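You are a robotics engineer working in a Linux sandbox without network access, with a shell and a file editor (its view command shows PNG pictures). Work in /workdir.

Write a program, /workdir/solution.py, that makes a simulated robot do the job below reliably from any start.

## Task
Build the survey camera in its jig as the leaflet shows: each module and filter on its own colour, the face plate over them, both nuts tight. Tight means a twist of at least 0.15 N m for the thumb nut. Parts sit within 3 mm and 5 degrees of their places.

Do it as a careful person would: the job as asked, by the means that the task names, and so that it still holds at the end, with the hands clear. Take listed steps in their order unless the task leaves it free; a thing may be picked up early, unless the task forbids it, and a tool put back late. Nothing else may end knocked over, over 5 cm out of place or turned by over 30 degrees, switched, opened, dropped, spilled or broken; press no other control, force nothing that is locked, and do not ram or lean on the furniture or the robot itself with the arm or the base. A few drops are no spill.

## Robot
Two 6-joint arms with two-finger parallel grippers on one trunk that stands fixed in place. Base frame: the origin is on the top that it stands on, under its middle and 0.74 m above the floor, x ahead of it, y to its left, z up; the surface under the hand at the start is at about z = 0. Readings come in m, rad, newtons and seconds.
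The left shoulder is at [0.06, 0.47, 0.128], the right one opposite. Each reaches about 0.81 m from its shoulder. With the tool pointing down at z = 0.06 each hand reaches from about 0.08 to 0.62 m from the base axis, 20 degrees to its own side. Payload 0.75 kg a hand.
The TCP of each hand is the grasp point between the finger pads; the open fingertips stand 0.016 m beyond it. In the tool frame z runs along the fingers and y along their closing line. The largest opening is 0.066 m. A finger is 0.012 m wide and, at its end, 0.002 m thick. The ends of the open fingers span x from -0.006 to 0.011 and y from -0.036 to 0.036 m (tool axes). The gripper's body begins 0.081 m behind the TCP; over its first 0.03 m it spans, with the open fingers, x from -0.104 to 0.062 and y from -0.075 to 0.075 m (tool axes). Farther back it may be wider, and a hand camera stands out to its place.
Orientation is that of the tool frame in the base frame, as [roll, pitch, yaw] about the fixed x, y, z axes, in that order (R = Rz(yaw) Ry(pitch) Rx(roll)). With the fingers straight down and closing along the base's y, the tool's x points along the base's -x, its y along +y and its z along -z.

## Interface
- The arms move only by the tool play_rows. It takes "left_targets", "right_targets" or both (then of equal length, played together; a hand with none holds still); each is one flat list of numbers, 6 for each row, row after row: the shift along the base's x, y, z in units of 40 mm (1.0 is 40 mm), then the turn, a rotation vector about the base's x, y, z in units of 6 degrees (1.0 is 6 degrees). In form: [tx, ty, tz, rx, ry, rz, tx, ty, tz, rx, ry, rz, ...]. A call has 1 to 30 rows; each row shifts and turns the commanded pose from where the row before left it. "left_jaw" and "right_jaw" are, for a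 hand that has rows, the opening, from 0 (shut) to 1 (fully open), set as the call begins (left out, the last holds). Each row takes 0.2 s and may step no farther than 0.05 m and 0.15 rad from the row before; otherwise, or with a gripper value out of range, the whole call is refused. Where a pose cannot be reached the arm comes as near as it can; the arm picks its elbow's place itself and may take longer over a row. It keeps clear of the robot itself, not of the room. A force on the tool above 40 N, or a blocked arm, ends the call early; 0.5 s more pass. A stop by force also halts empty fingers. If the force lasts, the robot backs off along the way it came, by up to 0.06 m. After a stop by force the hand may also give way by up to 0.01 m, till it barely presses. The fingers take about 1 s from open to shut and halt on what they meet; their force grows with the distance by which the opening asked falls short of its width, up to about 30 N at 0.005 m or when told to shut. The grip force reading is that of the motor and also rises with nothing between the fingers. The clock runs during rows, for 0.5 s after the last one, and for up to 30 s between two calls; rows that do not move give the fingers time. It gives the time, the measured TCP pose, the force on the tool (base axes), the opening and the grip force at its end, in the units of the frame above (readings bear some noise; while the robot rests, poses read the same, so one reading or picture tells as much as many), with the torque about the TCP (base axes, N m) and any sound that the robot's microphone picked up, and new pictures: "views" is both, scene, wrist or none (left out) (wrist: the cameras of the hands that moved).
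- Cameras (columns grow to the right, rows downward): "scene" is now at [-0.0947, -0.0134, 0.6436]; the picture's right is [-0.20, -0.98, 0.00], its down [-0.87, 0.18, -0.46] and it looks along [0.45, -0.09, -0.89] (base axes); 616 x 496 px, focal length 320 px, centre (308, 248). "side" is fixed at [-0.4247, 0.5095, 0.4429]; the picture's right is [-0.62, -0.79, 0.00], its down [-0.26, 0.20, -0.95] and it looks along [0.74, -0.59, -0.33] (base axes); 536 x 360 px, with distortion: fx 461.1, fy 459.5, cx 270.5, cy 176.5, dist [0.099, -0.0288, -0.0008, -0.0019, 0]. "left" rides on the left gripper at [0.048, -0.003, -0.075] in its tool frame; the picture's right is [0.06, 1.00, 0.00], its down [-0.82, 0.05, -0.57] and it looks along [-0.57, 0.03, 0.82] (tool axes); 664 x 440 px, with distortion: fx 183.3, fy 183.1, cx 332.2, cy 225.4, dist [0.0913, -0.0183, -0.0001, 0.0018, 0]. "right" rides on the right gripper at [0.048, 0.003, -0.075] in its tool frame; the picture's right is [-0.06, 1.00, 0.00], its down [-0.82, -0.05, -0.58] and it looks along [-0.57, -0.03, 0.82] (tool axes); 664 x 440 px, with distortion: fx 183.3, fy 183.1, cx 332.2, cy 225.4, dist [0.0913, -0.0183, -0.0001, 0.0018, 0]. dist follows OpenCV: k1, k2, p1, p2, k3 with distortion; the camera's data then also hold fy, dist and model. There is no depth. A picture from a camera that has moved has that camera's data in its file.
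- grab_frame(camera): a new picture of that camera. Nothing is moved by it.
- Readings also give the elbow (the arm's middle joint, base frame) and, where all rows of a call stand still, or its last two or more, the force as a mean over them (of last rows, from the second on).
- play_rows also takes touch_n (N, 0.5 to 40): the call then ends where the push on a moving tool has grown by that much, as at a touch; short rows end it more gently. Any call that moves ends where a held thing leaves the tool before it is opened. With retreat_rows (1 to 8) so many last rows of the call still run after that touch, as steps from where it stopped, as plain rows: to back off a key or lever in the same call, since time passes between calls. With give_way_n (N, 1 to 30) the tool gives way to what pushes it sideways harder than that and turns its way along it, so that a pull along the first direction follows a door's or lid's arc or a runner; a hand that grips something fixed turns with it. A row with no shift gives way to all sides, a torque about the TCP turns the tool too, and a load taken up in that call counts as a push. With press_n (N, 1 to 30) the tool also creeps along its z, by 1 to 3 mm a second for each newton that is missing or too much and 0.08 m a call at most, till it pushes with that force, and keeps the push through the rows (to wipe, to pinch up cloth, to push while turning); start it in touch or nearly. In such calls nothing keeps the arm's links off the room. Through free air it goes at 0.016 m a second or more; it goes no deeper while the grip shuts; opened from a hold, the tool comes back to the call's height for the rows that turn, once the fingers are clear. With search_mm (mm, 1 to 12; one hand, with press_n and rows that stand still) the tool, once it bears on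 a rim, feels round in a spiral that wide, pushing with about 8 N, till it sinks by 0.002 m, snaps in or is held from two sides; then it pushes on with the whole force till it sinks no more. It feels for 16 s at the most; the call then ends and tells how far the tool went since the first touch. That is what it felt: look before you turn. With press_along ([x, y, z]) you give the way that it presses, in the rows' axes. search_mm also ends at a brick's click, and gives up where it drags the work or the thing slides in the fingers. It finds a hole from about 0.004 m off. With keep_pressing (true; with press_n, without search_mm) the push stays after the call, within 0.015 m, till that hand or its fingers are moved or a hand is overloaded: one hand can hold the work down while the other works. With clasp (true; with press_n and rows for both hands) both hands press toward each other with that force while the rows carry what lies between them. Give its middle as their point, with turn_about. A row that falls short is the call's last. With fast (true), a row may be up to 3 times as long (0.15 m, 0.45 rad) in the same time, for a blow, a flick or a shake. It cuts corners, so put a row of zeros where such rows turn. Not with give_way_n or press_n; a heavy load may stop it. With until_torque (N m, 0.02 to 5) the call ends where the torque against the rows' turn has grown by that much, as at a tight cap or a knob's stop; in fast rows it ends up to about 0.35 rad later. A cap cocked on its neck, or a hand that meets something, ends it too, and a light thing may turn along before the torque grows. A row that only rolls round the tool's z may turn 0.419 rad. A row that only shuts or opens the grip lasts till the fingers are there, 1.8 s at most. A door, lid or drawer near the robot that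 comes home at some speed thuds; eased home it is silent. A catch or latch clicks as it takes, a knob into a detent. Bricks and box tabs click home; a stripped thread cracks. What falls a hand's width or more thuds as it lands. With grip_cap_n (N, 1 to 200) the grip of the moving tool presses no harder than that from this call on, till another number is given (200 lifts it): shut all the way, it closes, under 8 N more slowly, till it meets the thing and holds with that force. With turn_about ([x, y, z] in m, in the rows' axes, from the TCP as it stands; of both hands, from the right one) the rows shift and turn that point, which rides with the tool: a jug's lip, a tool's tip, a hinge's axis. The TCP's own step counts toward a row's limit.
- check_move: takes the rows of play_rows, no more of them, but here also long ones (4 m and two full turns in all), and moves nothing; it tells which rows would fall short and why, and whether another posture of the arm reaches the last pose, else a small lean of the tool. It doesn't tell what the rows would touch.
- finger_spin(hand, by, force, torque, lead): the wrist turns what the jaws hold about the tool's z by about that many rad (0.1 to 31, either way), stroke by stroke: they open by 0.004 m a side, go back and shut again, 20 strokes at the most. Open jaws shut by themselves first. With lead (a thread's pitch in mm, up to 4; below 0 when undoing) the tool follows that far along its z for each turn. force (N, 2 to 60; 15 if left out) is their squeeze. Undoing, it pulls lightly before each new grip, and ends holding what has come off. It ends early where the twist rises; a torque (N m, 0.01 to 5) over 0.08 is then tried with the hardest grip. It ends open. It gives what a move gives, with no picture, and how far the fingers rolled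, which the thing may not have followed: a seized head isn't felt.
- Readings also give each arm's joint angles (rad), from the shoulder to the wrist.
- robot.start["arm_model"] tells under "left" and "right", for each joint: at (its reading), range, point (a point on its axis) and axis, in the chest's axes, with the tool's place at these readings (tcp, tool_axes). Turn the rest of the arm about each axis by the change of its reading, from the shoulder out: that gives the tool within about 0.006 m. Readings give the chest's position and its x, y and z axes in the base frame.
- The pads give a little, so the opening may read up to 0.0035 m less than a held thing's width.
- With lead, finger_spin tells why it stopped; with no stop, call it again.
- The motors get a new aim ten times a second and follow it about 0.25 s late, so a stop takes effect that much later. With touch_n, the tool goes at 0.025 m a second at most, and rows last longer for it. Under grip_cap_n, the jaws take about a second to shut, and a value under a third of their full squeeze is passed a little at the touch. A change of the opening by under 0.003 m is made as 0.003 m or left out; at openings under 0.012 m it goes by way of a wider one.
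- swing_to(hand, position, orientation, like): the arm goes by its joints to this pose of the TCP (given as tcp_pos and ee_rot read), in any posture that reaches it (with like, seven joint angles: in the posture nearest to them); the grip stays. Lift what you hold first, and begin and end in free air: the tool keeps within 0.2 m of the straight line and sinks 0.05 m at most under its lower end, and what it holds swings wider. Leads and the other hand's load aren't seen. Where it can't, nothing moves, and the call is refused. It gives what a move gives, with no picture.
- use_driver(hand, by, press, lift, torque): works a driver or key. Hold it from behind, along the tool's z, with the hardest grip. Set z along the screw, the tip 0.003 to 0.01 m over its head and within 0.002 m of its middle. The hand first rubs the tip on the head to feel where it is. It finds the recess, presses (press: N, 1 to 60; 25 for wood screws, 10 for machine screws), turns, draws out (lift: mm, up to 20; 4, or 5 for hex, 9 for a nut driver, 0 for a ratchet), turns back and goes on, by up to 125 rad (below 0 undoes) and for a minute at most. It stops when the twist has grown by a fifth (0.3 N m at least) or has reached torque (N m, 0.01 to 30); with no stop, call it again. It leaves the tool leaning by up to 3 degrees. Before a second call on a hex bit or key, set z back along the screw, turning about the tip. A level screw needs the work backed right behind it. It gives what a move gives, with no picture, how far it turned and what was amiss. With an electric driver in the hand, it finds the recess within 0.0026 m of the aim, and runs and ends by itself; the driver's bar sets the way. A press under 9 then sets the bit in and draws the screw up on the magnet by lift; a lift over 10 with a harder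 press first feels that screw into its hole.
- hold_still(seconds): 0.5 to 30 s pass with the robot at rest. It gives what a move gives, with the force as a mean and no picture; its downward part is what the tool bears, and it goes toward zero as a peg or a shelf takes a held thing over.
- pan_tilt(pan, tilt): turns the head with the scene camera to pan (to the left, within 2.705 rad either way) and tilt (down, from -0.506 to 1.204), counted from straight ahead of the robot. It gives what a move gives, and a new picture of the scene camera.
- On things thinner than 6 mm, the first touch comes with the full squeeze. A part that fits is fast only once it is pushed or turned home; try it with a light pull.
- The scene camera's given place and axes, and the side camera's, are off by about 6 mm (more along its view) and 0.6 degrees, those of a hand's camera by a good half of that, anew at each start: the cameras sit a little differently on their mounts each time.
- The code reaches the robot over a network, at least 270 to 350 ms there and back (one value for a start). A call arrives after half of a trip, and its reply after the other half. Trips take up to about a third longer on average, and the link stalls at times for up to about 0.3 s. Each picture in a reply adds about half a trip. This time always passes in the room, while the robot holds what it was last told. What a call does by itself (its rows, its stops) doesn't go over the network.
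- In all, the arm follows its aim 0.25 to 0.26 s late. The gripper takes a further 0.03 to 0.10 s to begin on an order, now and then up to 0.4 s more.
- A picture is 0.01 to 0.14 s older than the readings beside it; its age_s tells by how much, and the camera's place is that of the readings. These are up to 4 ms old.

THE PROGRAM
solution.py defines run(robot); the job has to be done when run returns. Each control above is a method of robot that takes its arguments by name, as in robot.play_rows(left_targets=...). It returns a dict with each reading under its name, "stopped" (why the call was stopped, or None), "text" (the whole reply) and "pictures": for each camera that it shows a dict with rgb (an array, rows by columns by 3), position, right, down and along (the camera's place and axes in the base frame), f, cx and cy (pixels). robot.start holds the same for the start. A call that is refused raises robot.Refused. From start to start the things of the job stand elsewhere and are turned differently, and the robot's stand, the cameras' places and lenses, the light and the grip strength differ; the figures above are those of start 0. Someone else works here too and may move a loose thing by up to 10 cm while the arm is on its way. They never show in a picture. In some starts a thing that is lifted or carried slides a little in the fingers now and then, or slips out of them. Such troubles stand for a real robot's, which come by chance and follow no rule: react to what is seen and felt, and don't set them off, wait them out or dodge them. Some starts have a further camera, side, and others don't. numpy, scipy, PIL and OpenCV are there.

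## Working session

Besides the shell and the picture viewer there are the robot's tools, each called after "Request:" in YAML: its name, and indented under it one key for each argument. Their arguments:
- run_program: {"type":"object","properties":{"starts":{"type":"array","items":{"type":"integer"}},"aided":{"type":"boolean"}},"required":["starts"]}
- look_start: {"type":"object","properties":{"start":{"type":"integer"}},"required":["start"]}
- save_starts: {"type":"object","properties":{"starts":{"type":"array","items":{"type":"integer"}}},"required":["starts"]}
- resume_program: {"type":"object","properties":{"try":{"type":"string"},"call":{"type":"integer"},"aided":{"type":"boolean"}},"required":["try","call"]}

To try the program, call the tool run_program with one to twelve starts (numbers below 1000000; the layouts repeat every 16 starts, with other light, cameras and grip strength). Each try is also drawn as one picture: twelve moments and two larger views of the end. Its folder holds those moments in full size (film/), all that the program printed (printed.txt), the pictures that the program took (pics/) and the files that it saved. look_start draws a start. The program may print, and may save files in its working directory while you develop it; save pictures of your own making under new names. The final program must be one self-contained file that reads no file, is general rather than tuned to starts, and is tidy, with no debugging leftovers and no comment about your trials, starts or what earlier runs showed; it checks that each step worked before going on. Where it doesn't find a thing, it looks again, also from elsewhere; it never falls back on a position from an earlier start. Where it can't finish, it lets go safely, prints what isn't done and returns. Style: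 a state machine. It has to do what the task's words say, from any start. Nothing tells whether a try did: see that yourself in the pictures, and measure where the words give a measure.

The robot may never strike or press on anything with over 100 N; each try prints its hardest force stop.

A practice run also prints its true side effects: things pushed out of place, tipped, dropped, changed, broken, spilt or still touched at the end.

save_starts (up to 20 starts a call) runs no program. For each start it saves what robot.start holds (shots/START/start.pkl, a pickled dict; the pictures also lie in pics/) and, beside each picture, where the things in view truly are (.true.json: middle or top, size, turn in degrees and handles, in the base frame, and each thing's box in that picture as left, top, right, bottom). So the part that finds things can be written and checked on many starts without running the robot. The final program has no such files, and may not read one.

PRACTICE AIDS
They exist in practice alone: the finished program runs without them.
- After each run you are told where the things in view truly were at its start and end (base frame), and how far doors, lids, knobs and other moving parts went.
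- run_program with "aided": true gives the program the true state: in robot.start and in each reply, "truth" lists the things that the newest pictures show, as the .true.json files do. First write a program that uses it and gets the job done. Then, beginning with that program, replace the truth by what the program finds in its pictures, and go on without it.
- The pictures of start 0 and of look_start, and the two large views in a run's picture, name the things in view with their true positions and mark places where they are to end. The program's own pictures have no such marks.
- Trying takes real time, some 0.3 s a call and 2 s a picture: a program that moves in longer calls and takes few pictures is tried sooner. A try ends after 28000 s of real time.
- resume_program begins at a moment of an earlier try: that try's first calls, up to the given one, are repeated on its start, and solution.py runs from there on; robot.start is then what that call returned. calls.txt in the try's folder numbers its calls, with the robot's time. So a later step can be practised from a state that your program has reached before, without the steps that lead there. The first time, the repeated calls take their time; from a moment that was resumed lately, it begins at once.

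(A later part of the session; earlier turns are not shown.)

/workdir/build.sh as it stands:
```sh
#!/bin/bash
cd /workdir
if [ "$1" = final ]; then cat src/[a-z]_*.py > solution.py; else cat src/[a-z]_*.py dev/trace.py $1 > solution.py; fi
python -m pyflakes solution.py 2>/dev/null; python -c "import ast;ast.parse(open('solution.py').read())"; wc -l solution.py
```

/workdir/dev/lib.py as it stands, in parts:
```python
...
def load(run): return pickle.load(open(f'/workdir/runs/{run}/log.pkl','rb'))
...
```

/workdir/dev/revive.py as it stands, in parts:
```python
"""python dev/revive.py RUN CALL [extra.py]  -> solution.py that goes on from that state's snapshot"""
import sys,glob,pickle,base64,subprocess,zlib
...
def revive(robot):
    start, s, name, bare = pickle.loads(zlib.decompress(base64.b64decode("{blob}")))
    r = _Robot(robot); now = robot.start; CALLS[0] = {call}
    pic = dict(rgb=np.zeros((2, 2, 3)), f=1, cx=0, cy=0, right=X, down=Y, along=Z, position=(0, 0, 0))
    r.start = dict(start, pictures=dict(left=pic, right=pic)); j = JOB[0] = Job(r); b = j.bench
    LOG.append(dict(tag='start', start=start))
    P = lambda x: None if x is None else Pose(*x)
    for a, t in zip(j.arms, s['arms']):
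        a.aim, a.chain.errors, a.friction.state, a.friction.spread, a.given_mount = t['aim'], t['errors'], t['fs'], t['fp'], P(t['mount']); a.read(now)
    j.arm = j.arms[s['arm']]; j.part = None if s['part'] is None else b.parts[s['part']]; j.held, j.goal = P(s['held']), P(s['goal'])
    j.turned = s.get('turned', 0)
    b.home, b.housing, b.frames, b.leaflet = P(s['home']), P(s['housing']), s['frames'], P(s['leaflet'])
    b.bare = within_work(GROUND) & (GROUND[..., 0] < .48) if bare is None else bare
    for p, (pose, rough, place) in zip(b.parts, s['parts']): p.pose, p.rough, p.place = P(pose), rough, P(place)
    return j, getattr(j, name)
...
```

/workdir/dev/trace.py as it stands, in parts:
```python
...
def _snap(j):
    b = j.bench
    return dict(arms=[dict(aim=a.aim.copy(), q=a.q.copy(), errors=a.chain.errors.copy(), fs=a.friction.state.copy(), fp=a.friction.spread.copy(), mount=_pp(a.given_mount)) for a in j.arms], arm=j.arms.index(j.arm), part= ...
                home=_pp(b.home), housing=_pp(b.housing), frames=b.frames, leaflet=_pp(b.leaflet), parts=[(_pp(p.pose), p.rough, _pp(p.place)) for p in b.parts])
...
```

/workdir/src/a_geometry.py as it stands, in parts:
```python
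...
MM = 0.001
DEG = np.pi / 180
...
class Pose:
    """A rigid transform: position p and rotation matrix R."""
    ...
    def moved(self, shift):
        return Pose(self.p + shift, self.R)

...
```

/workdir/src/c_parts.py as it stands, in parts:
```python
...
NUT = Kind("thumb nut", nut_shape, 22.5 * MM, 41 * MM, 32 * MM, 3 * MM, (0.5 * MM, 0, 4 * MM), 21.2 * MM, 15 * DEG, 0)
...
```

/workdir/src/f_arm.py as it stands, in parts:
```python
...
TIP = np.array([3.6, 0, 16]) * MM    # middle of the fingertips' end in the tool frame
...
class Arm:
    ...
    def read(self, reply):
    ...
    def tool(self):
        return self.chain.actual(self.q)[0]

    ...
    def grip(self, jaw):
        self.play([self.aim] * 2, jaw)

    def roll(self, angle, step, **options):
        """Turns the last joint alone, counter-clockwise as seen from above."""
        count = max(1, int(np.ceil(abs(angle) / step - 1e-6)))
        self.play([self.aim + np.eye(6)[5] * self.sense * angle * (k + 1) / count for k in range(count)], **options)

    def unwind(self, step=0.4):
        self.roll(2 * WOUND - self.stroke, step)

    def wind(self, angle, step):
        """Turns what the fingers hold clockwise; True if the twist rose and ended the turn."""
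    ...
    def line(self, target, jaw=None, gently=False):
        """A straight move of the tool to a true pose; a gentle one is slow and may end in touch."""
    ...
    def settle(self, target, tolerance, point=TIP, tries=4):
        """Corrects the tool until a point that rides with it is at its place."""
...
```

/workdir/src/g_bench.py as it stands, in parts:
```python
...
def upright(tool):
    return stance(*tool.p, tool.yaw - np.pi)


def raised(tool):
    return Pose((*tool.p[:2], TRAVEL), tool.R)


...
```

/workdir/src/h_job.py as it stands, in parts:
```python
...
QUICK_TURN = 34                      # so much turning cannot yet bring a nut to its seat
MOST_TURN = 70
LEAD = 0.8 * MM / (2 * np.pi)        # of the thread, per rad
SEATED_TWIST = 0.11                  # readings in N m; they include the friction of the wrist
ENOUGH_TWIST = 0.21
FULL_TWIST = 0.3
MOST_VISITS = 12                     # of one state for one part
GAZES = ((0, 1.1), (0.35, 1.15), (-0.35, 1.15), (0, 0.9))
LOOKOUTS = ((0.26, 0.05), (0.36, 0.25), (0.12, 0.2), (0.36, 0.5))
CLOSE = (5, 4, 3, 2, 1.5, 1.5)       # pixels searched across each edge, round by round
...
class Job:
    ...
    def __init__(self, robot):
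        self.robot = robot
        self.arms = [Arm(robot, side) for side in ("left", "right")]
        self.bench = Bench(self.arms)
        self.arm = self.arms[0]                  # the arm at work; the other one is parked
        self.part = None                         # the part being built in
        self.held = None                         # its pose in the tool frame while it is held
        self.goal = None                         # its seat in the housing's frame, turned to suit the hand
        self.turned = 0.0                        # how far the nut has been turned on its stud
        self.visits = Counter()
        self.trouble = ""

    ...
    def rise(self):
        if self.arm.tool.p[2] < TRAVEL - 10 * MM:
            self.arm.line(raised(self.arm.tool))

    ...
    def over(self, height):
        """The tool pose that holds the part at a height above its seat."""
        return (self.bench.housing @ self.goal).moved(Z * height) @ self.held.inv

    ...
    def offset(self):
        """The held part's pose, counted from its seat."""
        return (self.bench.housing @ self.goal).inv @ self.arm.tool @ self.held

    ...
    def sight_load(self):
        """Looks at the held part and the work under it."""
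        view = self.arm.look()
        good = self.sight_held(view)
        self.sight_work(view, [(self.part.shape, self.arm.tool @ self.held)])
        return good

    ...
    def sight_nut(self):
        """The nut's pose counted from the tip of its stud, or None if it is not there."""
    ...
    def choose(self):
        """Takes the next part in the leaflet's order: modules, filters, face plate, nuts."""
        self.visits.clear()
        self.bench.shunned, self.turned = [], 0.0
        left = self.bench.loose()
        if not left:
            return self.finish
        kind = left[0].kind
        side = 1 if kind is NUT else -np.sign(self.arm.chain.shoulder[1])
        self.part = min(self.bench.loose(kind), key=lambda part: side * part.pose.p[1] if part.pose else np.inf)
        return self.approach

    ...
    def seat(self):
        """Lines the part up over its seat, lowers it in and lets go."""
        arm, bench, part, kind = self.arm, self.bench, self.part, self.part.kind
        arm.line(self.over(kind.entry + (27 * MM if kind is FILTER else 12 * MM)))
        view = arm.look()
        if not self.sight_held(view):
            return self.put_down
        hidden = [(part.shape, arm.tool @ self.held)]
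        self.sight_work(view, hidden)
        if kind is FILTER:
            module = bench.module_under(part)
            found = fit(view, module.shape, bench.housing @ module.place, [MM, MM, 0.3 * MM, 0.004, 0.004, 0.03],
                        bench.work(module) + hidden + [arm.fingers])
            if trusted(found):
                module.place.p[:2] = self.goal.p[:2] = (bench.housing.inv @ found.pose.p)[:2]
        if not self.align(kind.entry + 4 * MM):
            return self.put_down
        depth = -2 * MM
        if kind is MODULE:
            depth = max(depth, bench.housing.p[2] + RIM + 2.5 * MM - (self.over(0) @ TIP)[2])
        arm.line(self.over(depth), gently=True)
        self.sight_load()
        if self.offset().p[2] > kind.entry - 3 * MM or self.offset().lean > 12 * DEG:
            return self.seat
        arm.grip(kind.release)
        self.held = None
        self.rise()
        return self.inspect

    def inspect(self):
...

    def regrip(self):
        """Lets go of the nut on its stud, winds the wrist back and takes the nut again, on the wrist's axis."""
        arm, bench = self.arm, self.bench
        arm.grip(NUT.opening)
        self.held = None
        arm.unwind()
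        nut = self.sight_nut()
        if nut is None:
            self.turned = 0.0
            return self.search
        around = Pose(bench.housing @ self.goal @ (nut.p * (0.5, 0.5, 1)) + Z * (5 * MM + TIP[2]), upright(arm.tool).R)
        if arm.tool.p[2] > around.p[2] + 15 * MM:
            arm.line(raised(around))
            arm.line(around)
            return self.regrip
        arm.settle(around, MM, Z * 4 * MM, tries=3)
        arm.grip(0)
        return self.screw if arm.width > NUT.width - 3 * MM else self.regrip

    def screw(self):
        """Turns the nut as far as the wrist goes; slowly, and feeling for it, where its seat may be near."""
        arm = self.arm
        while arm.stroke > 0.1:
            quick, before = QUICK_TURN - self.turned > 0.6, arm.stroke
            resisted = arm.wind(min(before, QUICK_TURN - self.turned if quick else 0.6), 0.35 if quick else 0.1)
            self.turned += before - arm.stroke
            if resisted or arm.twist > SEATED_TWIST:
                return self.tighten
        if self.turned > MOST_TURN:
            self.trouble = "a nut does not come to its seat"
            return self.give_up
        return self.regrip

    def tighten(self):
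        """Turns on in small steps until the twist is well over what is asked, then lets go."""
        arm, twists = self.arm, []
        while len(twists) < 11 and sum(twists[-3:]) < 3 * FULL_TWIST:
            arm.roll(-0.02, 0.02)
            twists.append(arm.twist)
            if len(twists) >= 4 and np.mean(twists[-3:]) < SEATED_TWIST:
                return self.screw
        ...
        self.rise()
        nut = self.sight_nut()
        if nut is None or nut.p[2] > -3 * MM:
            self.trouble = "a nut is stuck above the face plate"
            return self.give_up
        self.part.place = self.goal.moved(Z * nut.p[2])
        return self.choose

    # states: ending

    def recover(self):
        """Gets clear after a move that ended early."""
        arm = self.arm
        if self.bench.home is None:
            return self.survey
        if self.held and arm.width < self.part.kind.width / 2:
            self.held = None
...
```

```bash
cd /workdir && for s in 51 53 54; do echo == $s; awk '/^SEAT/{n++} /^INSPECT/{if(n>2)print buf; buf="";n=0} n>0{buf=buf"\n"$0}' runs/026_start$s/say.txt | grep -v "fit sight\|fit seat" | cut -c1-200; done
```

```text
== 51

SEAT red camera module left c39 t=111.9 cpu=8 
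   look#13 c41 t=115.2 w=28.8 tool [252.7 -50.6  57.3] truth [([262, -54, 50], -180.0, 1)]
     slide module:red 0.74 [-0.4  0.1 -3.1  0. ]
   look#14 c45 t=122.5 w=28.8 tool [252.4 -52.3  59.4] truth [([262, -56, 52], 180.0, 0)]
     offset [ 1.  -0.4 15.9] lean 1.0 held [ 0.2  0.5 27.1]
   look#15 c47 t=126.8 w=28.8 tool [253.  -53.1  54.8] truth [([263, -57, 47], 180.0, 0)]
     offset [ 1.4 -0.2 11.9] lean 0.6 held [ 0.3  0.4 27. ]
SEAT red camera module left c47 t=126.8 cpu=10 
   look#16 c49 t=130.6 w=28.8 tool [252.5 -52.6  67.9] truth [([262, -56, 60], 180.0, 1)]
   look#17 c53 t=138.0 w=28.8 tool [253.3 -53.2  57. ] truth [([263, -57, 50], 180.0, 1)]
     slide module:red 0.70 [ 0.  0. -0.  0.]
     offset [ 1.3  0.5 14. ] lean 0.7 held [ 0.5  0.5 27. ]
   look#18 c56 t=143.5 w=28.8 tool [253.8 -52.5  59.3] truth [([263, -56, 52], 180.0, 1)]
     offset [-0.   0.8 16.2] lean 1.0 held [ 0.6  0.1 27. ]
   look#19 c58 t=147.8 w=28.8 tool [254.4 -52.6  52.2] truth [([264, -56, 45], 180.0, 1)]
     offset [0.5 1.2 9.3] lean 0.4 held [ 0.8 -0.1 26.9]
SEAT red camera module left c58 t=147.8 cpu=11 
   look#20 c60 t=151.1 w=28.8 tool [252.5 -52.3  62.7] truth [([262, -56, 55], 180.0, 2)]
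   look#21 c64 t=158.3 w=28.8 tool [251.4 -51.5  56.5] truth [([261, -55, 49], 180.0, 1)]
     offset [-0.7 -1.3 13.4] lean 0.4 held [ 0.3  0.  27.1]
   look#22 c67 t=163.7 w=28.8 tool [253.1 -52.4  58.3] truth [([263, -56, 51], 180.0, 1)]
     offset [ 0.4 -0.1 14.9] lean 0.5 held [-0.1  0.1 27.1]
   look#23 c69 t=168.0 w=28.8 tool [253.5 -52.6  46.2] truth [([263, -56, 39], -180.0, 0)]
     offset [0.3 1.  3.3] lean 0.9 held [ 0.5 -0.1 26.9]
   grip t=170.2 w=38.0 g=0.1 tz=-0.02 q5=-1.761 lag5=-1  
== 53

SEAT green camera module left c126 t=292.6 cpu=19 
   look#39 c128 t=295.9 w=28.9 tool [313.6  -7.5  60.8] truth [([313, -5, 57], 180.0, 0)]
   look#40 c132 t=303.1 w=28.9 tool [312.3  -7.   56. ] truth [([312, -5, 52], 180.0, 0)]
     slide module:gre 0.64 [ 0.  0. -0.  0.]
     offset [ 0.4  1.  15.7] lean 0.3 held [ 4.   0.1 23.8]
   look#41 c134 t=307.4 w=28.9 tool [313.8  -7.3  52.4] truth [([313, -6, 48], 179.0, 1)]
     slide module:gre 0.63 [ 0.  0. -0.  0.]
     offset [-0.4 -0.3 12.6] lean 0.9 held [ 4.  -0.1 23.4]
SEAT green camera module left c134 t=307.4 cpu=21 
   look#42 c136 t=311.1 w=28.9 tool [311.9  -7.1  64.9] truth [([311, -5, 61], 179.0, 0)]
     slide module:gre 0.68 [ 0.  0. -0.  0.]
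   look#43 c140 t=318.4 w=28.9 tool [313.3  -8.8  58.8] truth [([313, -7, 55], 180.0, 1)]
     slide module:gre 0.70 [ 0.  0. -0.  0.]
     offset [-1.4 -0.2 19. ] lean 0.5 held [ 4.   0.  23.5]
   look#44 c144 t=325.8 w=28.9 tool [312.1  -6.8  54.4] truth [([311, -5, 51], 179.0, 1)]
     slide module:gre 0.63 [ 0.  0. -0.  0.]
     offset [ 0.4  1.2 14.5] lean 0.3 held [ 3.7 -0.1 23.7]
   look#45 c148 t=333.3 w=28.9 tool [312.8  -7.3  53.8] truth [([312, -5, 50], 180.0, 1)]
     slide module:gre 0.64 [ 0.  0. -0.  0.]
     offset [ 0.2  0.5 14. ] lean 0.5 held [ 3.9 -0.1 23.5]
   look#46 c150 t=337.4 w=28.9 tool [313.9  -8.   48.8] truth [([313, -6, 45], 180.0, 0)]
     offset [-0.3 -0.9  9.1] lean 0.5 held [ 4.2  0.1 23.4]
SEAT green camera module left c150 t=337.4 cpu=24 
   look#47 c152 t=340.8 w=28.9 tool [315.2  -8.6  65.8] truth [([315, -6, 62], 180.0, 1)]
     slide module:gre 0.71 [ 0.  0. -0.  0.]
   look#48 c156 t=348.2 w=28.9 tool [313.6  -9.2  55.7] truth [([313, -7, 52], 180.0, 1)]
     slide module:gre 0.70 [ 0.  0. -0.  0.]
     offset [-1.7 -0.8 16.1] lean 1.1 held [ 4.1 -0.2 23.4]
   look#49 c158 t=351.9 w=28.9 tool [313.5  -7.3  54.9] truth [([313, -5, 51], 180.0, 0)]
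     slide module:gre 0.67 [ 0.  0. -0.  0.]
     offset [ 0.1 -0.3 15.2] lean 0.5 held [ 4.  -0.  23.4]
   look#50 c160 t=355.9 w=28.9 tool [313.1  -7.6  45.6] truth [([312, -6, 42], 180.0, 0)]
     slide module:gre 0.68 [ 0.  0. -0.  0.]
     offset [0.2 0.1 6.2] lean 0.6 held [ 4.4 -0.1 23.1]
   grip t=358.2 w=37.8 g=0.0 tz=0.01 q5=-0.508 lag5=0  
== 54

SEAT green camera module left c105 t=251.2 cpu=16 
   look#34 c107 t=254.5 w=28.7 tool [314.4 -13.7  60.2] truth [([313, -5, 55], 90.0, 1)]
   look#35 c109 t=257.9 w=28.7 tool [314.3 -14.5  56.2] truth [([313, -6, 51], 90.0, 0)]
     offset [ 0.  -0.6 15.6] lean 0.4 held [ 3.8  0.1 24.2]
   look#36 c111 t=262.0 w=28.7 tool [314.2 -14.1  50.9] truth [([313, -5, 46], 90.0, 0)]
     slide module:gre 0.69 [ 0.  0. -0.  0.]
     offset [-0.1 -0.1 10.1] lean 0.7 held [ 3.7  0.2 24.2]
SEAT green camera module left c111 t=262.0 cpu=17 
   look#37 c113 t=265.7 w=28.7 tool [314.2 -14.8  66.1] truth [([313, -6, 61], 90.0, 0)]
   look#38 c117 t=273.2 w=28.7 tool [313.9 -13.1  56.5] truth [([312, -4, 51], 90.0, 0)]
     slide module:gre 0.65 [ 0.  0. -0.  0.]
     offset [-0.5  0.7 15.9] lean 0.2 held [ 3.6  0.2 24.1]
   look#39 c119 t=277.4 w=28.7 tool [314.8 -14.   49.9] truth [([313, -5, 45], 90.0, 0)]
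     offset [0.8 0.2 9.1] lean 0.4 held [ 3.7  0.3 24.3]
SEAT green camera module left c119 t=277.4 cpu=19 
   look#40 c121 t=280.9 w=28.7 tool [314.7 -15.   65.6] truth [([313, -6, 61], 90.0, 1)]
   look#41 c123 t=284.4 w=28.7 tool [314.1 -14.1  56.2] truth [([313, -5, 51], 90.0, 0)]
     offset [-0.2  0.3 16. ] lean 0.3 held [ 3.9  0.2 24. ]
   look#42 c125 t=288.6 w=28.7 tool [314.5 -13.4  48.4] truth [([313, -5, 43], 90.0, 0)]
     slide module:gre 0.70 [ 0.  0. -0.  0.]
     offset [0.2 0.6 7.8] lean 0.1 held [ 3.9  0.1 24.2]
   grip t=290.6 w=37.7 g=0.1 tz=0.0 q5=-0.426 lag5=-1  
```

```bash
cd /workdir && for s in 50 51 53 54; do echo == $s; grep -B4 "^INSPECT" runs/026_start$s/say.txt | grep "offset\|INSPECT" | paste - - | cut -c1-140; done
```

```text
== 50
     offset [ 0.2 -0.1  2.8] lean 0.1 held [-3.5 -0.  25.5]	INSPECT purple camera module left c53 t=138.1 cpu=10 
     offset [0.2 0.3 8.4] lean 0.2 held [ 3.5  0.1 22.8]	INSPECT red camera module left c76 t=189.3 cpu=12 
     offset [0.6 0.1 6. ] lean 0.4 held [ 6.  -0.2 24.2]	INSPECT green camera module right c99 t=243.8 cpu=15 
     offset [-0.2 -0.5  6.1] lean 0.3 held [ 3.2 -0.4 24.1]	INSPECT blue camera module right c122 t=288.3 cpu=18 
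     offset [ 0.7 -0.7 -0.2] lean 0.4 held [ 2.8 -0.1 20.6]	INSPECT purple lens filter right c143 t=330.7 cpu=20 
     offset [-0.   0.5 -0.1] lean 0.2 held [ 2.1 -0.3 21. ]	INSPECT green lens filter right c165 t=374.6 cpu=23 
     offset [ 0.1 -0.4  1.1] lean 0.4 held [ 1.6  0.  21.8]	INSPECT blue lens filter right c186 t=418.2 cpu=27 
     offset [0.3 0.4 2.8] lean 0.3 held [ 2.3  0.3 22. ]	INSPECT red lens filter left c209 t=473.0 cpu=31 
     offset [ 1.  -0.  -0.6] lean 0.1 held [ 2.7 -0.1 22.6]	INSPECT black face plate right c236 t=535.5 cpu=37 
== 51
     offset [0.3 1.  3.3] lean 0.9 held [ 0.5 -0.1 26.9]	INSPECT red camera module left c71 t=172.8 cpu=13 
     offset [0.1 0.2 4.3] lean 0.5 held [11.5  0.1 23.9]	INSPECT green camera module left c93 t=220.0 cpu=15 
     offset [ 0.5 -0.3  6.4] lean 0.3 held [ 6.5  0.1 22.5]	INSPECT blue camera module left c113 t=260.9 cpu=18 
     offset [-0.4  0.1  4.1] lean 0.4 held [11.3  0.  26.4]	INSPECT purple camera module left c134 t=305.0 cpu=21 
     offset [ 1.  -1.5  0.9] lean 0.8 held [ 4.4 -0.2 18.7]	INSPECT purple lens filter right c159 t=362.4 cpu=24 
     offset [-0.5  0.1 -0.1] lean 0.4 held [ 2.8 -0.1 26.6]	INSPECT green lens filter right c184 t=416.5 cpu=28 
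     offset [ 0.9  0.4 -0.2] lean 1.1 held [ 2.5 -0.  21.1]	INSPECT red lens filter right c208 t=469.0 cpu=33 
     offset [-0.6  0.9  0.7] lean 0.2 held [ 3.2  0.1 21.3]	INSPECT blue lens filter right c230 t=515.5 cpu=37 
     offset [ 0.9  0.2 -0.8] lean 0.2 held [ 3.5 -0.  22.4]	INSPECT black face plate right c250 t=558.1 cpu=42 
== 53
     offset [-0.2 -0.4  6. ] lean 0.1 held [-2.8  0.  23.1]	INSPECT purple camera module left c59 t=147.7 cpu=11 
     offset [-0.8 -0.2  7.5] lean 0.8 held [ 3.4 -0.2 22.8]	INSPECT blue camera module left c83 t=198.7 cpu=13 
     offset [0.6 0.2 8.1] lean 0.5 held [ 4.1 -0.3 22.5]	INSPECT red camera module left c114 t=266.0 cpu=18 
     offset [0.2 0.1 6.2] lean 0.6 held [ 4.4 -0.1 23.1]	INSPECT green camera module left c162 t=360.7 cpu=26 
     offset [-0.1 -0.7 -0.3] lean 0.8 held [ 2.3  0.2 20.6]	INSPECT blue lens filter left c186 t=409.6 cpu=29 
     offset [ 1.1 -1.9  0.5] lean 0.3 held [ 5.5  0.1 22.3]	INSPECT green lens filter left c208 t=455.7 cpu=33 
     offset [ 1.1 -0.7  0.1] lean 0.2 held [ 6.3 -0.1 19.8]	INSPECT red lens filter right c234 t=516.3 cpu=37 
     offset [ 0.9  0.2 -0. ] lean 0.4 held [ 3.6 -0.1 20.5]	INSPECT purple lens filter right c254 t=560.2 cpu=41 
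     offset [-1.5  1.6  1.2] lean 0.6 held [ 4.2 -0.  20.9]	INSPECT black face plate right c278 t=612.9 cpu=47 
== 54
     offset [-0.3 -0.5  3. ] lean 1.0 held [ 4.1 -0.2 26.8]	INSPECT red camera module left c48 t=130.4 cpu=9 
     offset [0.2 0.9 8.3] lean 0.7 held [ 2.7  0.1 23.2]	INSPECT blue camera module left c70 t=177.6 cpu=11 
     offset [0.2 0.3 6.6] lean 0.4 held [ 2.7  0.4 24.5]	INSPECT purple camera module left c93 t=225.5 cpu=14 
     offset [0.2 0.6 7.8] lean 0.1 held [ 3.9  0.1 24.2]	INSPECT green camera module left c127 t=292.9 cpu=20 
     offset [0.4 0.1 0.1] lean 0.9 held [ 3.1 -0.  20.3]	INSPECT red lens filter left c158 t=355.8 cpu=24 
     offset [0.2 1.3 1.7] lean 0.2 held [ 4.9 -0.1 22.7]	INSPECT blue lens filter right c182 t=410.8 cpu=28 
     offset [0.1 0.6 0.6] lean 0.1 held [ 2.4 -0.1 20.2]	INSPECT green lens filter right c204 t=456.4 cpu=31 
     offset [-0.2  0.4  0.3] lean 0.5 held [ 2.5 -0.2 24. ]	INSPECT purple lens filter right c228 t=505.1 cpu=35 
     offset [-0.6 -0.5  2.5] lean 0.2 held [ 2.9 -0.  24.8]	INSPECT black face plate right c250 t=555.3 cpu=41 
```

```bash
cd /workdir && python - <<'EOF'
p='src/h_job.py'; s=open(p).read()
s=s.replace('''SEATED_TWIST = 0.11                  # readings in N m; they include the friction of the wrist
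ENOUGH_TWIST = 0.21
FULL_TWIST = 0.3
''','''SEATED_TWIST = 0.11                  # readings in N m; they include the friction of the wrist
ASKED_TWIST = 0.15
ENOUGH_TWIST = 0.18                  # if three pulls reach it, each from a new hold
FULL_TWIST = 0.28
PULL_STEP = 0.025                    # rad
''')
s=s.replace('''        self.turned = 0.0                        # how far the nut has been turned on its stud
''','''        self.turned = 0.0                        # how far the nut has been turned on its stud
        self.pulls = []                          # the twists reached on it since it met its seat
''')
s=s.replace("self.bench.shunned, self.turned = [], 0.0","self.bench.shunned, self.turned, self.pulls = [], 0.0, []")
s=s.replace('''        arm.line(self.over(depth), gently=True)
        self.sight_load()
        if self.offset().p[2] > kind.entry - 3 * MM or self.offset().lean > 12 * DEG:
            return self.seat
        arm.grip(kind.release)
        self.held = None
        self.rise()
        return self.inspect
''','''        for push in (0, 2.5 * MM):
            arm.line(self.over(depth - push), gently=True)
            self.sight_load()
            if self.offset().p[2] < kind.entry - 3 * MM and self.offset().lean < 12 * DEG:
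                arm.grip(kind.release)
                self.held = None
                self.rise()
                return self.inspect
            if np.hypot(*self.offset().p[:2]) > 1.6 * MM or self.offset().lean > 4 * DEG:
                break
        return self.seat
''')
a=s.index('    def regrip(self):'); b=s.index('    # states: ending')
s=s[:a]+'''    def regrip(self):
        """Lets go of the nut on its stud and looks at it; unless it is tight, takes it again on the wrist's axis."""
        arm, bench = self.arm, self.bench
        arm.grip(NUT.opening)
        self.held = None
        arm.unwind()
        nut = self.sight_nut()
        if nut is None:
            self.turned, self.pulls = 0.0, []
            return self.search
        around = Pose(bench.housing @ self.goal @ (nut.p * (0.5, 0.5, 1)) + Z * (5 * MM + TIP[2]), upright(arm.tool).R)
        if arm.tool.p[2] > around.p[2] + 15 * MM:
            arm.line(raised(around))
            arm.line(around)
            return self.regrip
        tight = max(self.pulls, default=0) > FULL_TWIST or sum(pull > ENOUGH_TWIST for pull in self.pulls) >= 3
        if tight and nut.p[2] < -3.2 * MM:
            self.part.place = self.goal.moved(Z * nut.p[2])
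            self.rise()
            return self.choose
        arm.settle(around, MM, Z * 4 * MM, tries=3)
        arm.grip(0)
        if arm.width < NUT.width - 3 * MM:
            return self.regrip
        return self.tighten if self.pulls else self.screw

    def screw(self):
        """Turns the nut as far as the wrist goes; slowly, and feeling for it, where its seat may be near."""
        arm = self.arm
        while arm.stroke > 0.1:
            quick, before = QUICK_TURN - self.turned > 0.6, arm.stroke
            resisted = arm.wind(min(before, QUICK_TURN - self.turned if quick else 0.6), 0.35 if quick else 0.1)
            self.turned += before - arm.stroke
            if resisted or arm.twist > SEATED_TWIST:
                return self.tighten
        if self.turned > MOST_TURN:
            self.trouble = "a nut does not come to its seat"
            return self.give_up
        return self.regrip

    def tighten(self):
        """Pulls on in small steps, till the twist is well over what is asked or the fingers only slip."""
        arm, twists, peaks = self.arm, [0.0, 0.0], [0.0]
        while arm.stroke > 0 and arm.width > NUT.width - 1.2 * MM and peaks[-1] <= FULL_TWIST:
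            arm.roll(-PULL_STEP, PULL_STEP)
            self.turned += PULL_STEP
            twists.append(arm.twist)
            peaks.append(max(peaks[-1], np.mean(twists[-3:])))
            if len(peaks) > 6 and peaks[-1] < SEATED_TWIST and not self.pulls:
                return self.screw
            if len(peaks) > 20 or sum(peak > ASKED_TWIST for peak in peaks) > 10:
                break
        if peaks[-1] > SEATED_TWIST:
            self.pulls.append(peaks[-1])
        return self.regrip

'''+s[b:]
open(p,'w').write(s)
p='dev/trace.py'; s=open(p).read()
s=s.replace("turned=j.turned,","turned=j.turned, pulls=list(j.pulls),")
open(p,'w').write(s)
p='dev/revive.py'; s=open(p).read()
s=s.replace("j.turned = s.get('turned', 0)","j.turned = s.get('turned', 0); j.pulls = s.get('pulls', [])")
open(p,'w').write(s)
EOF
./build.sh
cat > dev/nuts.py <<'EOF'
"""how far past its seat each nut was turned (aided runs)"""
import sys,glob,pickle,numpy as np
for pat in sys.argv[1:]:
  for d in sorted(glob.glob(f'/workdir/runs/{pat}*')):
    try: L=pickle.load(open(d+'/log.pkl','rb'))
    except Exception: continue
    out=[];cur=None;state=None
    for e in L:
        if e['tag']=='state':
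            state=e['name']
            if state=='choose':
                if cur: cur['pulls']=e['snap'].get('pulls')
                cur=None
            if state=='start_thread' and cur is None: cur=dict(y=[],g=None); out.append(cur)
            if cur: cur['turned']=e['snap']['turned']; cur['pulls']=e['snap'].get('pulls')
        if e['tag']=='look' and cur is not None and e['truth']:
            T=[t for t in e['truth'] if t['name']=='thumb nut' and np.linalg.norm(np.array(t['centre'][:2])-e['tool'][0][:2])<.02]
            if not T: continue
            if state=='start_thread': cur['y0']=T[0]['yaw']; cur['y']=[]
            elif 'y0' in cur and T[0]['centre'][2]<.0608: cur['y'].append(round((cur['y0']-T[0]['yaw']+180)%360-180))
    print(d.split('/')[-1],' | '.join(f"past {c['y']} turned {c['turned']:.1f} pulls {np.round(c['pulls'] or [],2).tolist()}" for c in out))
EOF
python dev/nuts.py 026
```

```text
1734 solution.py
026_start50 past [-114, 27] turned 38.2 pulls []
026_start51 past [-115, 22] turned 38.2 pulls []
026_start53 past [-110, 22, 23, 23, 25, 28, 32, 34, 37] turned 39.2 pulls []
026_start54 past [-113, 30] turned 38.4 pulls [] | past [-111, 27] turned 38.2 pulls []
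```

Request:
run_program:
  starts: [55,56,57,58,59,60,61,62]
  aided: true

```text
start 55: the program ran to its end; ended at 995 s after 444 calls; force stops 0; side effects: none; picture: runs/028_start55/film.png
truly, at the start (base frame, m): blue camera module middle [0.382, 0.364, 0.02], turned 126.0 degrees; blue lens filter middle [0.286, -0.304, 0.009], turned 17.0 degrees; green camera module middle [0.38, 0.058, 0.02], turned 2.0 degrees; green lens filter middle [0.263, -0.102, 0.009], turned 28.0 degrees; red camera module middle [0.418, 0.199, 0.02], turned -20.0 degrees; red lens filter middle [0.352, 0.16, 0.009], turned 158.0 degrees; purple camera module middle [0.276, 0.168, 0.02], turned -119.0 degrees; purple lens filter middle [0.322, -0.204, 0.009], turned 146.0 degrees; face plate middle [0.045, -0.153, 0.013], turned -152.0 degrees; thumb nut middle [0.196, 0.296, 0.011], turned 160.0 degrees; thumb nut middle [0.095, 0.248, 0.011], turned -97.0 degrees; tablet computer middle [0.613, -0.5, 0.004], turned -86.0 degrees; camera housing middle [0.238, 0.02, 0.032], turned -90.0 degrees
truly, at the end (base frame, m): blue camera module middle [0.263, 0.044, 0.036], turned -1.0 degrees; blue lens filter middle [0.262, 0.044, 0.052], turned 45.0 degrees; green camera module middle [0.262, -0.005, 0.036], turned 89.0 degrees; green lens filter middle [0.262, -0.005, 0.052], turned -94.0 degrees; red camera module middle [0.214, 0.045, 0.036], turned 0.0 degrees; red lens filter middle [0.214, 0.045, 0.052], turned 8.0 degrees; purple camera module middle [0.213, -0.005, 0.036], turned 179.0 degrees; purple lens filter middle [0.212, -0.005, 0.052], turned 144.0 degrees; face plate middle [0.238, 0.02, 0.058], turned -91.0 degrees; thumb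 nut middle [0.239, 0.088, 0.06], turned -176.0 degrees; thumb nut middle [0.237, -0.048, 0.06], turned 42.0 degrees; torch middle [0.613, 0.54, 0.022], turned -94.0 degrees; tablet computer middle [0.613, -0.5, 0.004], turned -86.0 degrees
The survey camera is built and both nuts are tight.
visits to trouble states: {}

start 56: the program ran to its end; ended at 854 s after 345 calls; force stops 0; side effects: none; picture: runs/028_start56/film.png
truly, at the start (base frame, m): blue camera module middle [0.296, 0.213, 0.02], turned -125.0 degrees; blue lens filter middle [0.357, -0.131, 0.009], turned 92.0 degrees; green camera module middle [0.309, 0.298, 0.02], turned -106.0 degrees; green lens filter middle [0.397, 0.025, 0.009], turned 44.0 degrees; red camera module middle [0.185, 0.047, 0.02], turned 90.0 degrees; red lens filter middle [0.47, -0.024, 0.009], turned 0.0 degrees; purple camera module middle [0.083, 0.255, 0.02], turned 140.0 degrees; purple lens filter middle [0.149, -0.222, 0.009], turned 126.0 degrees; face plate middle [0.346, -0.387, 0.013], turned -24.0 degrees; thumb nut middle [0.285, 0.142, 0.011], turned -81.0 degrees; thumb nut middle [0.208, 0.226, 0.011], turned -16.0 degrees; tablet computer middle [0.663, -0.5, 0.004], turned -86.0 degrees; camera housing middle [0.288, 0.02, 0.032], turned -90.0 degrees
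truly, at the end (base frame, m): blue camera module middle [0.312, 0.046, 0.036], turned -90.0 degrees; blue lens filter middle [0.312, 0.046, 0.052], turned 2.0 degrees; green camera module middle [0.312, -0.004, 0.036], turned 179.0 degrees; green lens filter middle [0.312, -0.004, 0.052], turned 134.0 degrees; red camera module middle [0.262, 0.046, 0.036], turned -90.0 degrees; red lens filter middle [0.262, 0.046, 0.052], turned 119.0 degrees; purple camera module middle [0.262, -0.004, 0.036], turned 90.0 degrees; purple lens filter middle [0.262, -0.004, 0.052], turned 161.0 degrees; face plate middle [0.287, 0.021, 0.059], turned 90.0 degrees; thumb nut middle [0.291, -0.103, 0.012], turned -2.0 degrees; thumb nut middle [0.208, 0.226, 0.011], turned -16.0 degrees; torch middle [0.663, 0.54, 0.022], turned -94.0 degrees; tablet computer middle [0.663, -0.5, 0.004], turned -86.0 degrees
Stopped: 'approach' was tried too often. Not done: gold thumb nut, gold thumb nut
visits to trouble states: {'search': 11}

start 57: the program ran to its end; ended at 928 s after 405 calls; force stops 0; side effects: none; picture: runs/028_start57/film.png
truly, at the start (base frame, m): blue camera module middle [0.4, 0.108, 0.02], turned 99.0 degrees; blue lens filter middle [0.164, 0.084, 0.009], turned 86.0 degrees; green camera module middle [0.334, 0.272, 0.02], turned -77.0 degrees; green lens filter middle [0.264, -0.184, 0.009], turned 44.0 degrees; red camera module middle [0.319, 0.181, 0.02], turned -162.0 degrees; red lens filter middle [0.213, -0.101, 0.009], turned -151.0 degrees; purple camera module middle [0.415, 0.302, 0.02], turned 29.0 degrees; purple lens filter middle [0.273, -0.106, 0.009], turned 5.0 degrees; face plate middle [0.276, -0.393,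 0.013], turned 170.0 degrees; thumb nut middle [0.196, 0.167, 0.011], turned -120.0 degrees; thumb nut middle [0.396, 0.179, 0.011], turned 171.0 degrees; camera housing middle [0.288, 0.02, 0.032], turned -90.0 degrees; leaflet middle [0.635, -0.096, 0.133], turned -103.0 degrees
truly, at the end (base frame, m): blue camera module middle [0.312, 0.044, 0.036], turned -90.0 degrees; blue lens filter middle [0.312, 0.044, 0.052], turned 147.0 degrees; green camera module middle [0.312, -0.005, 0.036], turned -90.0 degrees; green lens filter middle [0.312, -0.006, 0.052], turned -105.0 degrees; red camera module middle [0.263, 0.044, 0.036], turned 90.0 degrees; red lens filter middle [0.263, 0.044, 0.052], turned -91.0 degrees; purple camera module middle [0.262, -0.005, 0.036], turned -90.0 degrees; purple lens filter middle [0.262, -0.005, 0.052], turned 6.0 degrees; face plate middle [0.287, 0.02, 0.058], turned -90.0 degrees; thumb nut middle [0.287, -0.048, 0.06], turned -20.0 degrees; thumb nut middle [0.288, 0.088, 0.06], turned 155.0 degrees; torch middle [0.663, 0.54, 0.022], turned -94.0 degrees; tablet computer middle [0.663, -0.5, 0.004], turned -86.0 degrees
The survey camera is built and both nuts are tight.
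visits to trouble states: {}

start 58: the program ran to its end; ended at 694 s after 293 calls; force stops 0; side effects: none; picture: runs/028_start58/film.png
truly, at the start (base frame, m): blue camera module middle [0.3, 0.259, 0.02], turned -95.0 degrees; blue lens filter middle [0.186, 0.109, 0.009], turned -63.0 degrees; green camera module middle [0.45, 0.226, 0.02], turned -87.0 degrees; green lens filter middle [0.321, -0.048, 0.009], turned -144.0 degrees; red camera module middle [0.435, 0.122, 0.02], turned -4.0 degrees; red lens filter middle [0.1, -0.052, 0.009], turned 82.0 degrees; purple camera module middle [0.424, 0.454, 0.02], turned -165.0 degrees; purple lens filter middle [0.074, -0.182, 0.009], turned -10.0 degrees; face plate middle [0.392, -0.272, 0.013], turned -116.0 degrees; thumb nut middle [0.026, 0.314, 0.011], turned 121.0 degrees; thumb nut middle [0.236, 0.265, 0.011], turned -95.0 degrees; tablet computer middle [0.663, -0.45, 0.004], turned -86.0 degrees; camera housing middle [0.288, 0.07, 0.032], turned -90.0 degrees; power bank middle [0.663, -0.77, 0.008], turned -94.0 degrees
truly, at the end (base frame, m): blue camera module middle [0.312, 0.095, 0.036], turned -90.0 degrees; blue lens filter middle [0.313, 0.095, 0.052], turned 147.0 degrees; green camera module middle [0.312, 0.046, 0.036], turned -179.0 degrees; green lens filter middle [0.313, 0.046, 0.052], turned -114.0 degrees; red camera module middle [0.262, 0.096, 0.036], turned 180.0 degrees; red lens filter middle [0.262, 0.096, 0.052], turned 171.0 degrees; purple camera module middle [0.263, 0.046, 0.036], turned 1.0 degrees; purple lens filter middle [0.262, 0.046, 0.052], turned 107.0 degrees; face plate middle [0.288, 0.071, 0.059], turned -90.0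 degrees; thumb nut middle [0.026, 0.314, 0.011], turned 121.0 degrees; thumb nut middle [0.27, 0.003, 0.061], turned 94.0 degrees; tablet computer middle [0.663, -0.45, 0.004], turned -86.0 degrees; torch middle [0.663, 0.59, 0.022], turned -94.0 degrees
Stopped: the gold thumb nut was not found. Not done: gold thumb nut, gold thumb nut
visits to trouble states: {'search': 1}

start 59: the program ran to its end; ended at 915 s after 402 calls; force stops 0; side effects: none; picture: runs/028_start59/film.png
truly, at the start (base frame, m): blue camera module middle [0.225, 0.234, 0.02], turned 21.0 degrees; blue lens filter middle [0.329, 0.022, 0.009], turned -63.0 degrees; green camera module middle [0.352, 0.365, 0.02], turned -71.0 degrees; green lens filter middle [0.106, -0.139, 0.009], turned 101.0 degrees; red camera module middle [0.317, 0.135, 0.02], turned -67.0 degrees; red lens filter middle [0.125, 0.009, 0.009], turned -58.0 degrees; purple camera module middle [0.173, 0.23, 0.02], turned 93.0 degrees; purple lens filter middle [0.375, -0.146, 0.009], turned -82.0 degrees; face plate middle [0.226, -0.197, 0.013], turned 91.0 degrees; thumb nut middle [0.354, 0.264, 0.011], turned 97.0 degrees; thumb nut middle [0.044, 0.256, 0.011], turned -12.0 degrees; tablet computer middle [0.613, -0.5, 0.004], turned -86.0 degrees; camera housing middle [0.238, 0.02, 0.032], turned -90.0 degrees; leaflet middle [0.555, 0.067, 0.133], turned -75.0 degrees
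truly, at the end (base frame, m): blue camera module middle [0.264, 0.045, 0.036], turned -1.0 degrees; blue lens filter middle [0.263, 0.045, 0.052], turned 147.0 degrees; green camera module middle [0.263, -0.005, 0.036], turned 179.0 degrees; green lens filter middle [0.263, -0.005, 0.052], turned 11.0 degrees; red camera module middle [0.214, 0.046, 0.036], turned -90.0 degrees; red lens filter middle [0.214, 0.046, 0.052], turned 2.0 degrees; purple camera module middle [0.213, -0.004, 0.036], turned -1.0 degrees; purple lens filter middle [0.213, -0.004, 0.052], turned -84.0 degrees; face plate middle [0.238, 0.02, 0.058], turned 89.0 degrees; thumb nut middle [0.239, 0.088, 0.06], turned -15.0 degrees; thumb nut middle [0.237, -0.048, 0.06], turned 143.0 degrees; torch middle [0.613, 0.54, 0.022], turned -94.0 degrees; tablet computer middle [0.613, -0.5, 0.004], turned -86.0 degrees
The survey camera is built and both nuts are tight.
visits to trouble states: {}

start 60: the program ran to its end; ended at 1046 s after 464 calls; force stops 0; side effects: none; picture: runs/028_start60/film.png
truly, at the start (base frame, m): blue camera module middle [0.126, 0.145, 0.02], turned 153.0 degrees; blue lens filter middle [0.375, -0.151, 0.009], turned -45.0 degrees; green camera module middle [0.196, 0.208, 0.02], turned 45.0 degrees; green lens filter middle [0.214, -0.19, 0.009], turned -114.0 degrees; red camera module middle [0.272, 0.34, 0.02], turned 47.0 degrees; red lens filter middle [0.301, 0.168, 0.009], turned 36.0 degrees; purple camera module middle [0.026, 0.214, 0.02], turned -50.0 degrees; purple lens filter middle [0.316, -0.109, 0.009], turned 9.0 degrees; face plate middle [0.315, -0.357, 0.013], turned -120.0 degrees; thumb nut middle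 [0.348, 0.446, 0.011], turned 167.0 degrees; thumb nut middle [0.408, 0.368, 0.011], turned 86.0 degrees; tablet computer middle [0.663, -0.5, 0.004], turned -86.0 degrees; torch middle [0.663, 0.54, 0.022], turned -94.0 degrees
truly, at the end (base frame, m): blue camera module middle [0.313, 0.045, 0.036], turned 179.0 degrees; blue lens filter middle [0.313, 0.045, 0.052], turned 44.0 degrees; green camera module middle [0.312, -0.006, 0.036], turned 89.0 degrees; green lens filter middle [0.312, -0.006, 0.052], turned 36.0 degrees; red camera module middle [0.264, 0.046, 0.036], turned 179.0 degrees; red lens filter middle [0.264, 0.046, 0.052], turned -115.0 degrees; purple camera module middle [0.263, -0.004, 0.036], turned -1.0 degrees; purple lens filter middle [0.263, -0.005, 0.052], turned 134.0 degrees; face plate middle [0.288, 0.02, 0.058], turned -91.0 degrees; thumb nut middle [0.289, 0.088, 0.06], turned 120.0 degrees; thumb nut middle [0.287, -0.048, 0.06], turned 73.0 degrees; torch middle [0.663, 0.54, 0.022], turned -94.0 degrees; tablet computer middle [0.663, -0.5, 0.004], turned -86.0 degrees
The survey camera is built and both nuts are tight.
visits to trouble states: {}

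start 61: the program ran to its end; ended at 972 s after 457 calls; force stops 0; side effects: none; picture: runs/028_start61/film.png
truly, at the start (base frame, m): blue camera module middle [0.293, 0.197, 0.02], turned 65.0 degrees; blue lens filter middle [0.169, 0.035, 0.009], turned -119.0 degrees; green camera module middle [0.389, 0.065, 0.02], turned -144.0 degrees; green lens filter middle [0.261, -0.222, 0.009], turned -10.0 degrees; red camera module middle [0.288, 0.311, 0.02], turned 29.0 degrees; red lens filter middle [0.267, -0.136, 0.009], turned -144.0 degrees; purple camera module middle [0.149, 0.299, 0.02], turned 50.0 degrees; purple lens filter middle [0.197, -0.09, 0.009], turned -132.0 degrees; face plate middle [0.377, -0.376, 0.013], turned 48.0 degrees; thumb nut middle [0.181, 0.103, 0.011], turned 70.0 degrees; thumb nut middle [0.139, 0.15, 0.011], turned 149.0 degrees; camera housing middle [0.288, 0.02, 0.032], turned -90.0 degrees; leaflet middle [0.577, 0.069, 0.133], turned -94.0 degrees; torch middle [0.663, 0.54, 0.022], turned -94.0 degrees
truly, at the end (base frame, m): blue camera module middle [0.314, 0.045, 0.036], turned 180.0 degrees; blue lens filter middle [0.313, 0.045, 0.052], turned 0.0 degrees; green camera module middle [0.312, -0.005, 0.036], turned -91.0 degrees; green lens filter middle [0.312, -0.005, 0.052], turned 134.0 degrees; red camera module middle [0.264, 0.046, 0.036], turned 179.0 degrees; red lens filter middle [0.264, 0.046, 0.052], turned 43.0 degrees; purple camera module middle [0.263, -0.004, 0.036], turned -1.0 degrees; purple lens filter middle [0.262, -0.004, 0.052], turned -16.0 degrees; face plate middle [0.288, 0.02, 0.058], turned 89.0 degrees; thumb nut middle [0.287, -0.048, 0.06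], turned 130.0 degrees; thumb nut middle [0.289, 0.088, 0.06], turned 170.0 degrees; torch middle [0.663, 0.54, 0.022], turned -94.0 degrees; tablet computer middle [0.663, -0.5, 0.004], turned -86.0 degrees
The survey camera is built and both nuts are tight.
visits to trouble states: {}

start 62: the program ran to its end; ended at 986 s after 436 calls; force stops 0; side effects: none; picture: runs/028_start62/film.png
truly, at the start (base frame, m): blue camera module middle [0.35, 0.368, 0.02], turned -69.0 degrees; blue lens filter middle [0.37, -0.329, 0.009], turned -42.0 degrees; green camera module middle [0.395, -0.036, 0.02], turned 77.0 degrees; green lens filter middle [0.345, -0.186, 0.009], turned 19.0 degrees; red camera module middle [0.3, 0.251, 0.02], turned -172.0 degrees; red lens filter middle [0.375, 0.169, 0.009], turned -94.0 degrees; purple camera module middle [0.302, 0.191, 0.02], turned -115.0 degrees; purple lens filter middle [0.183, -0.039, 0.009], turned -124.0 degrees; face plate middle [0.185, -0.242, 0.013], turned 114.0 degrees; thumb nut middle [0.109, 0.178, 0.011], turned 35.0 degrees; thumb nut middle [0.209, 0.415, 0.011], turned 27.0 degrees; tablet computer middle [0.663, -0.45, 0.004], turned -86.0 degrees; camera housing middle [0.288, 0.07, 0.032], turned -90.0 degrees; power bank middle [0.663, -0.77, 0.008], turned -94.0 degrees
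truly, at the end (base frame, m): blue camera module middle [0.314, 0.094, 0.036], turned -91.0 degrees; blue lens filter middle [0.314, 0.094, 0.052], turned 74.0 degrees; green camera module middle [0.312, 0.045, 0.036], turned 89.0 degrees; green lens filter middle [0.312, 0.045, 0.052], turned 16.0 degrees; red camera module middle [0.263, 0.095, 0.036], turned 179.0 degrees; red lens filter middle [0.263, 0.095, 0.052], turned -125.0 degrees; purple camera module middle [0.262, 0.046, 0.036], turned 89.0 degrees; purple lens filter middle [0.262, 0.046, 0.052], turned 144.0 degrees; face plate middle [0.288, 0.07, 0.058], turned 89.0 degrees; thumb nut middle [0.287, 0.002, 0.06], turned 157.0 degrees; thumb nut middle [0.289, 0.138, 0.06], turned 127.0 degrees; tablet computer middle [0.663, -0.45, 0.004], turned -86.0 degrees; torch middle [0.663, 0.59, 0.022], turned -94.0 degrees; camera housing middle [0.288, 0.07, 0.032], turned -91.0 degrees
The survey camera is built and both nuts are tight.
visits to trouble states: {'put_down': 1}
```

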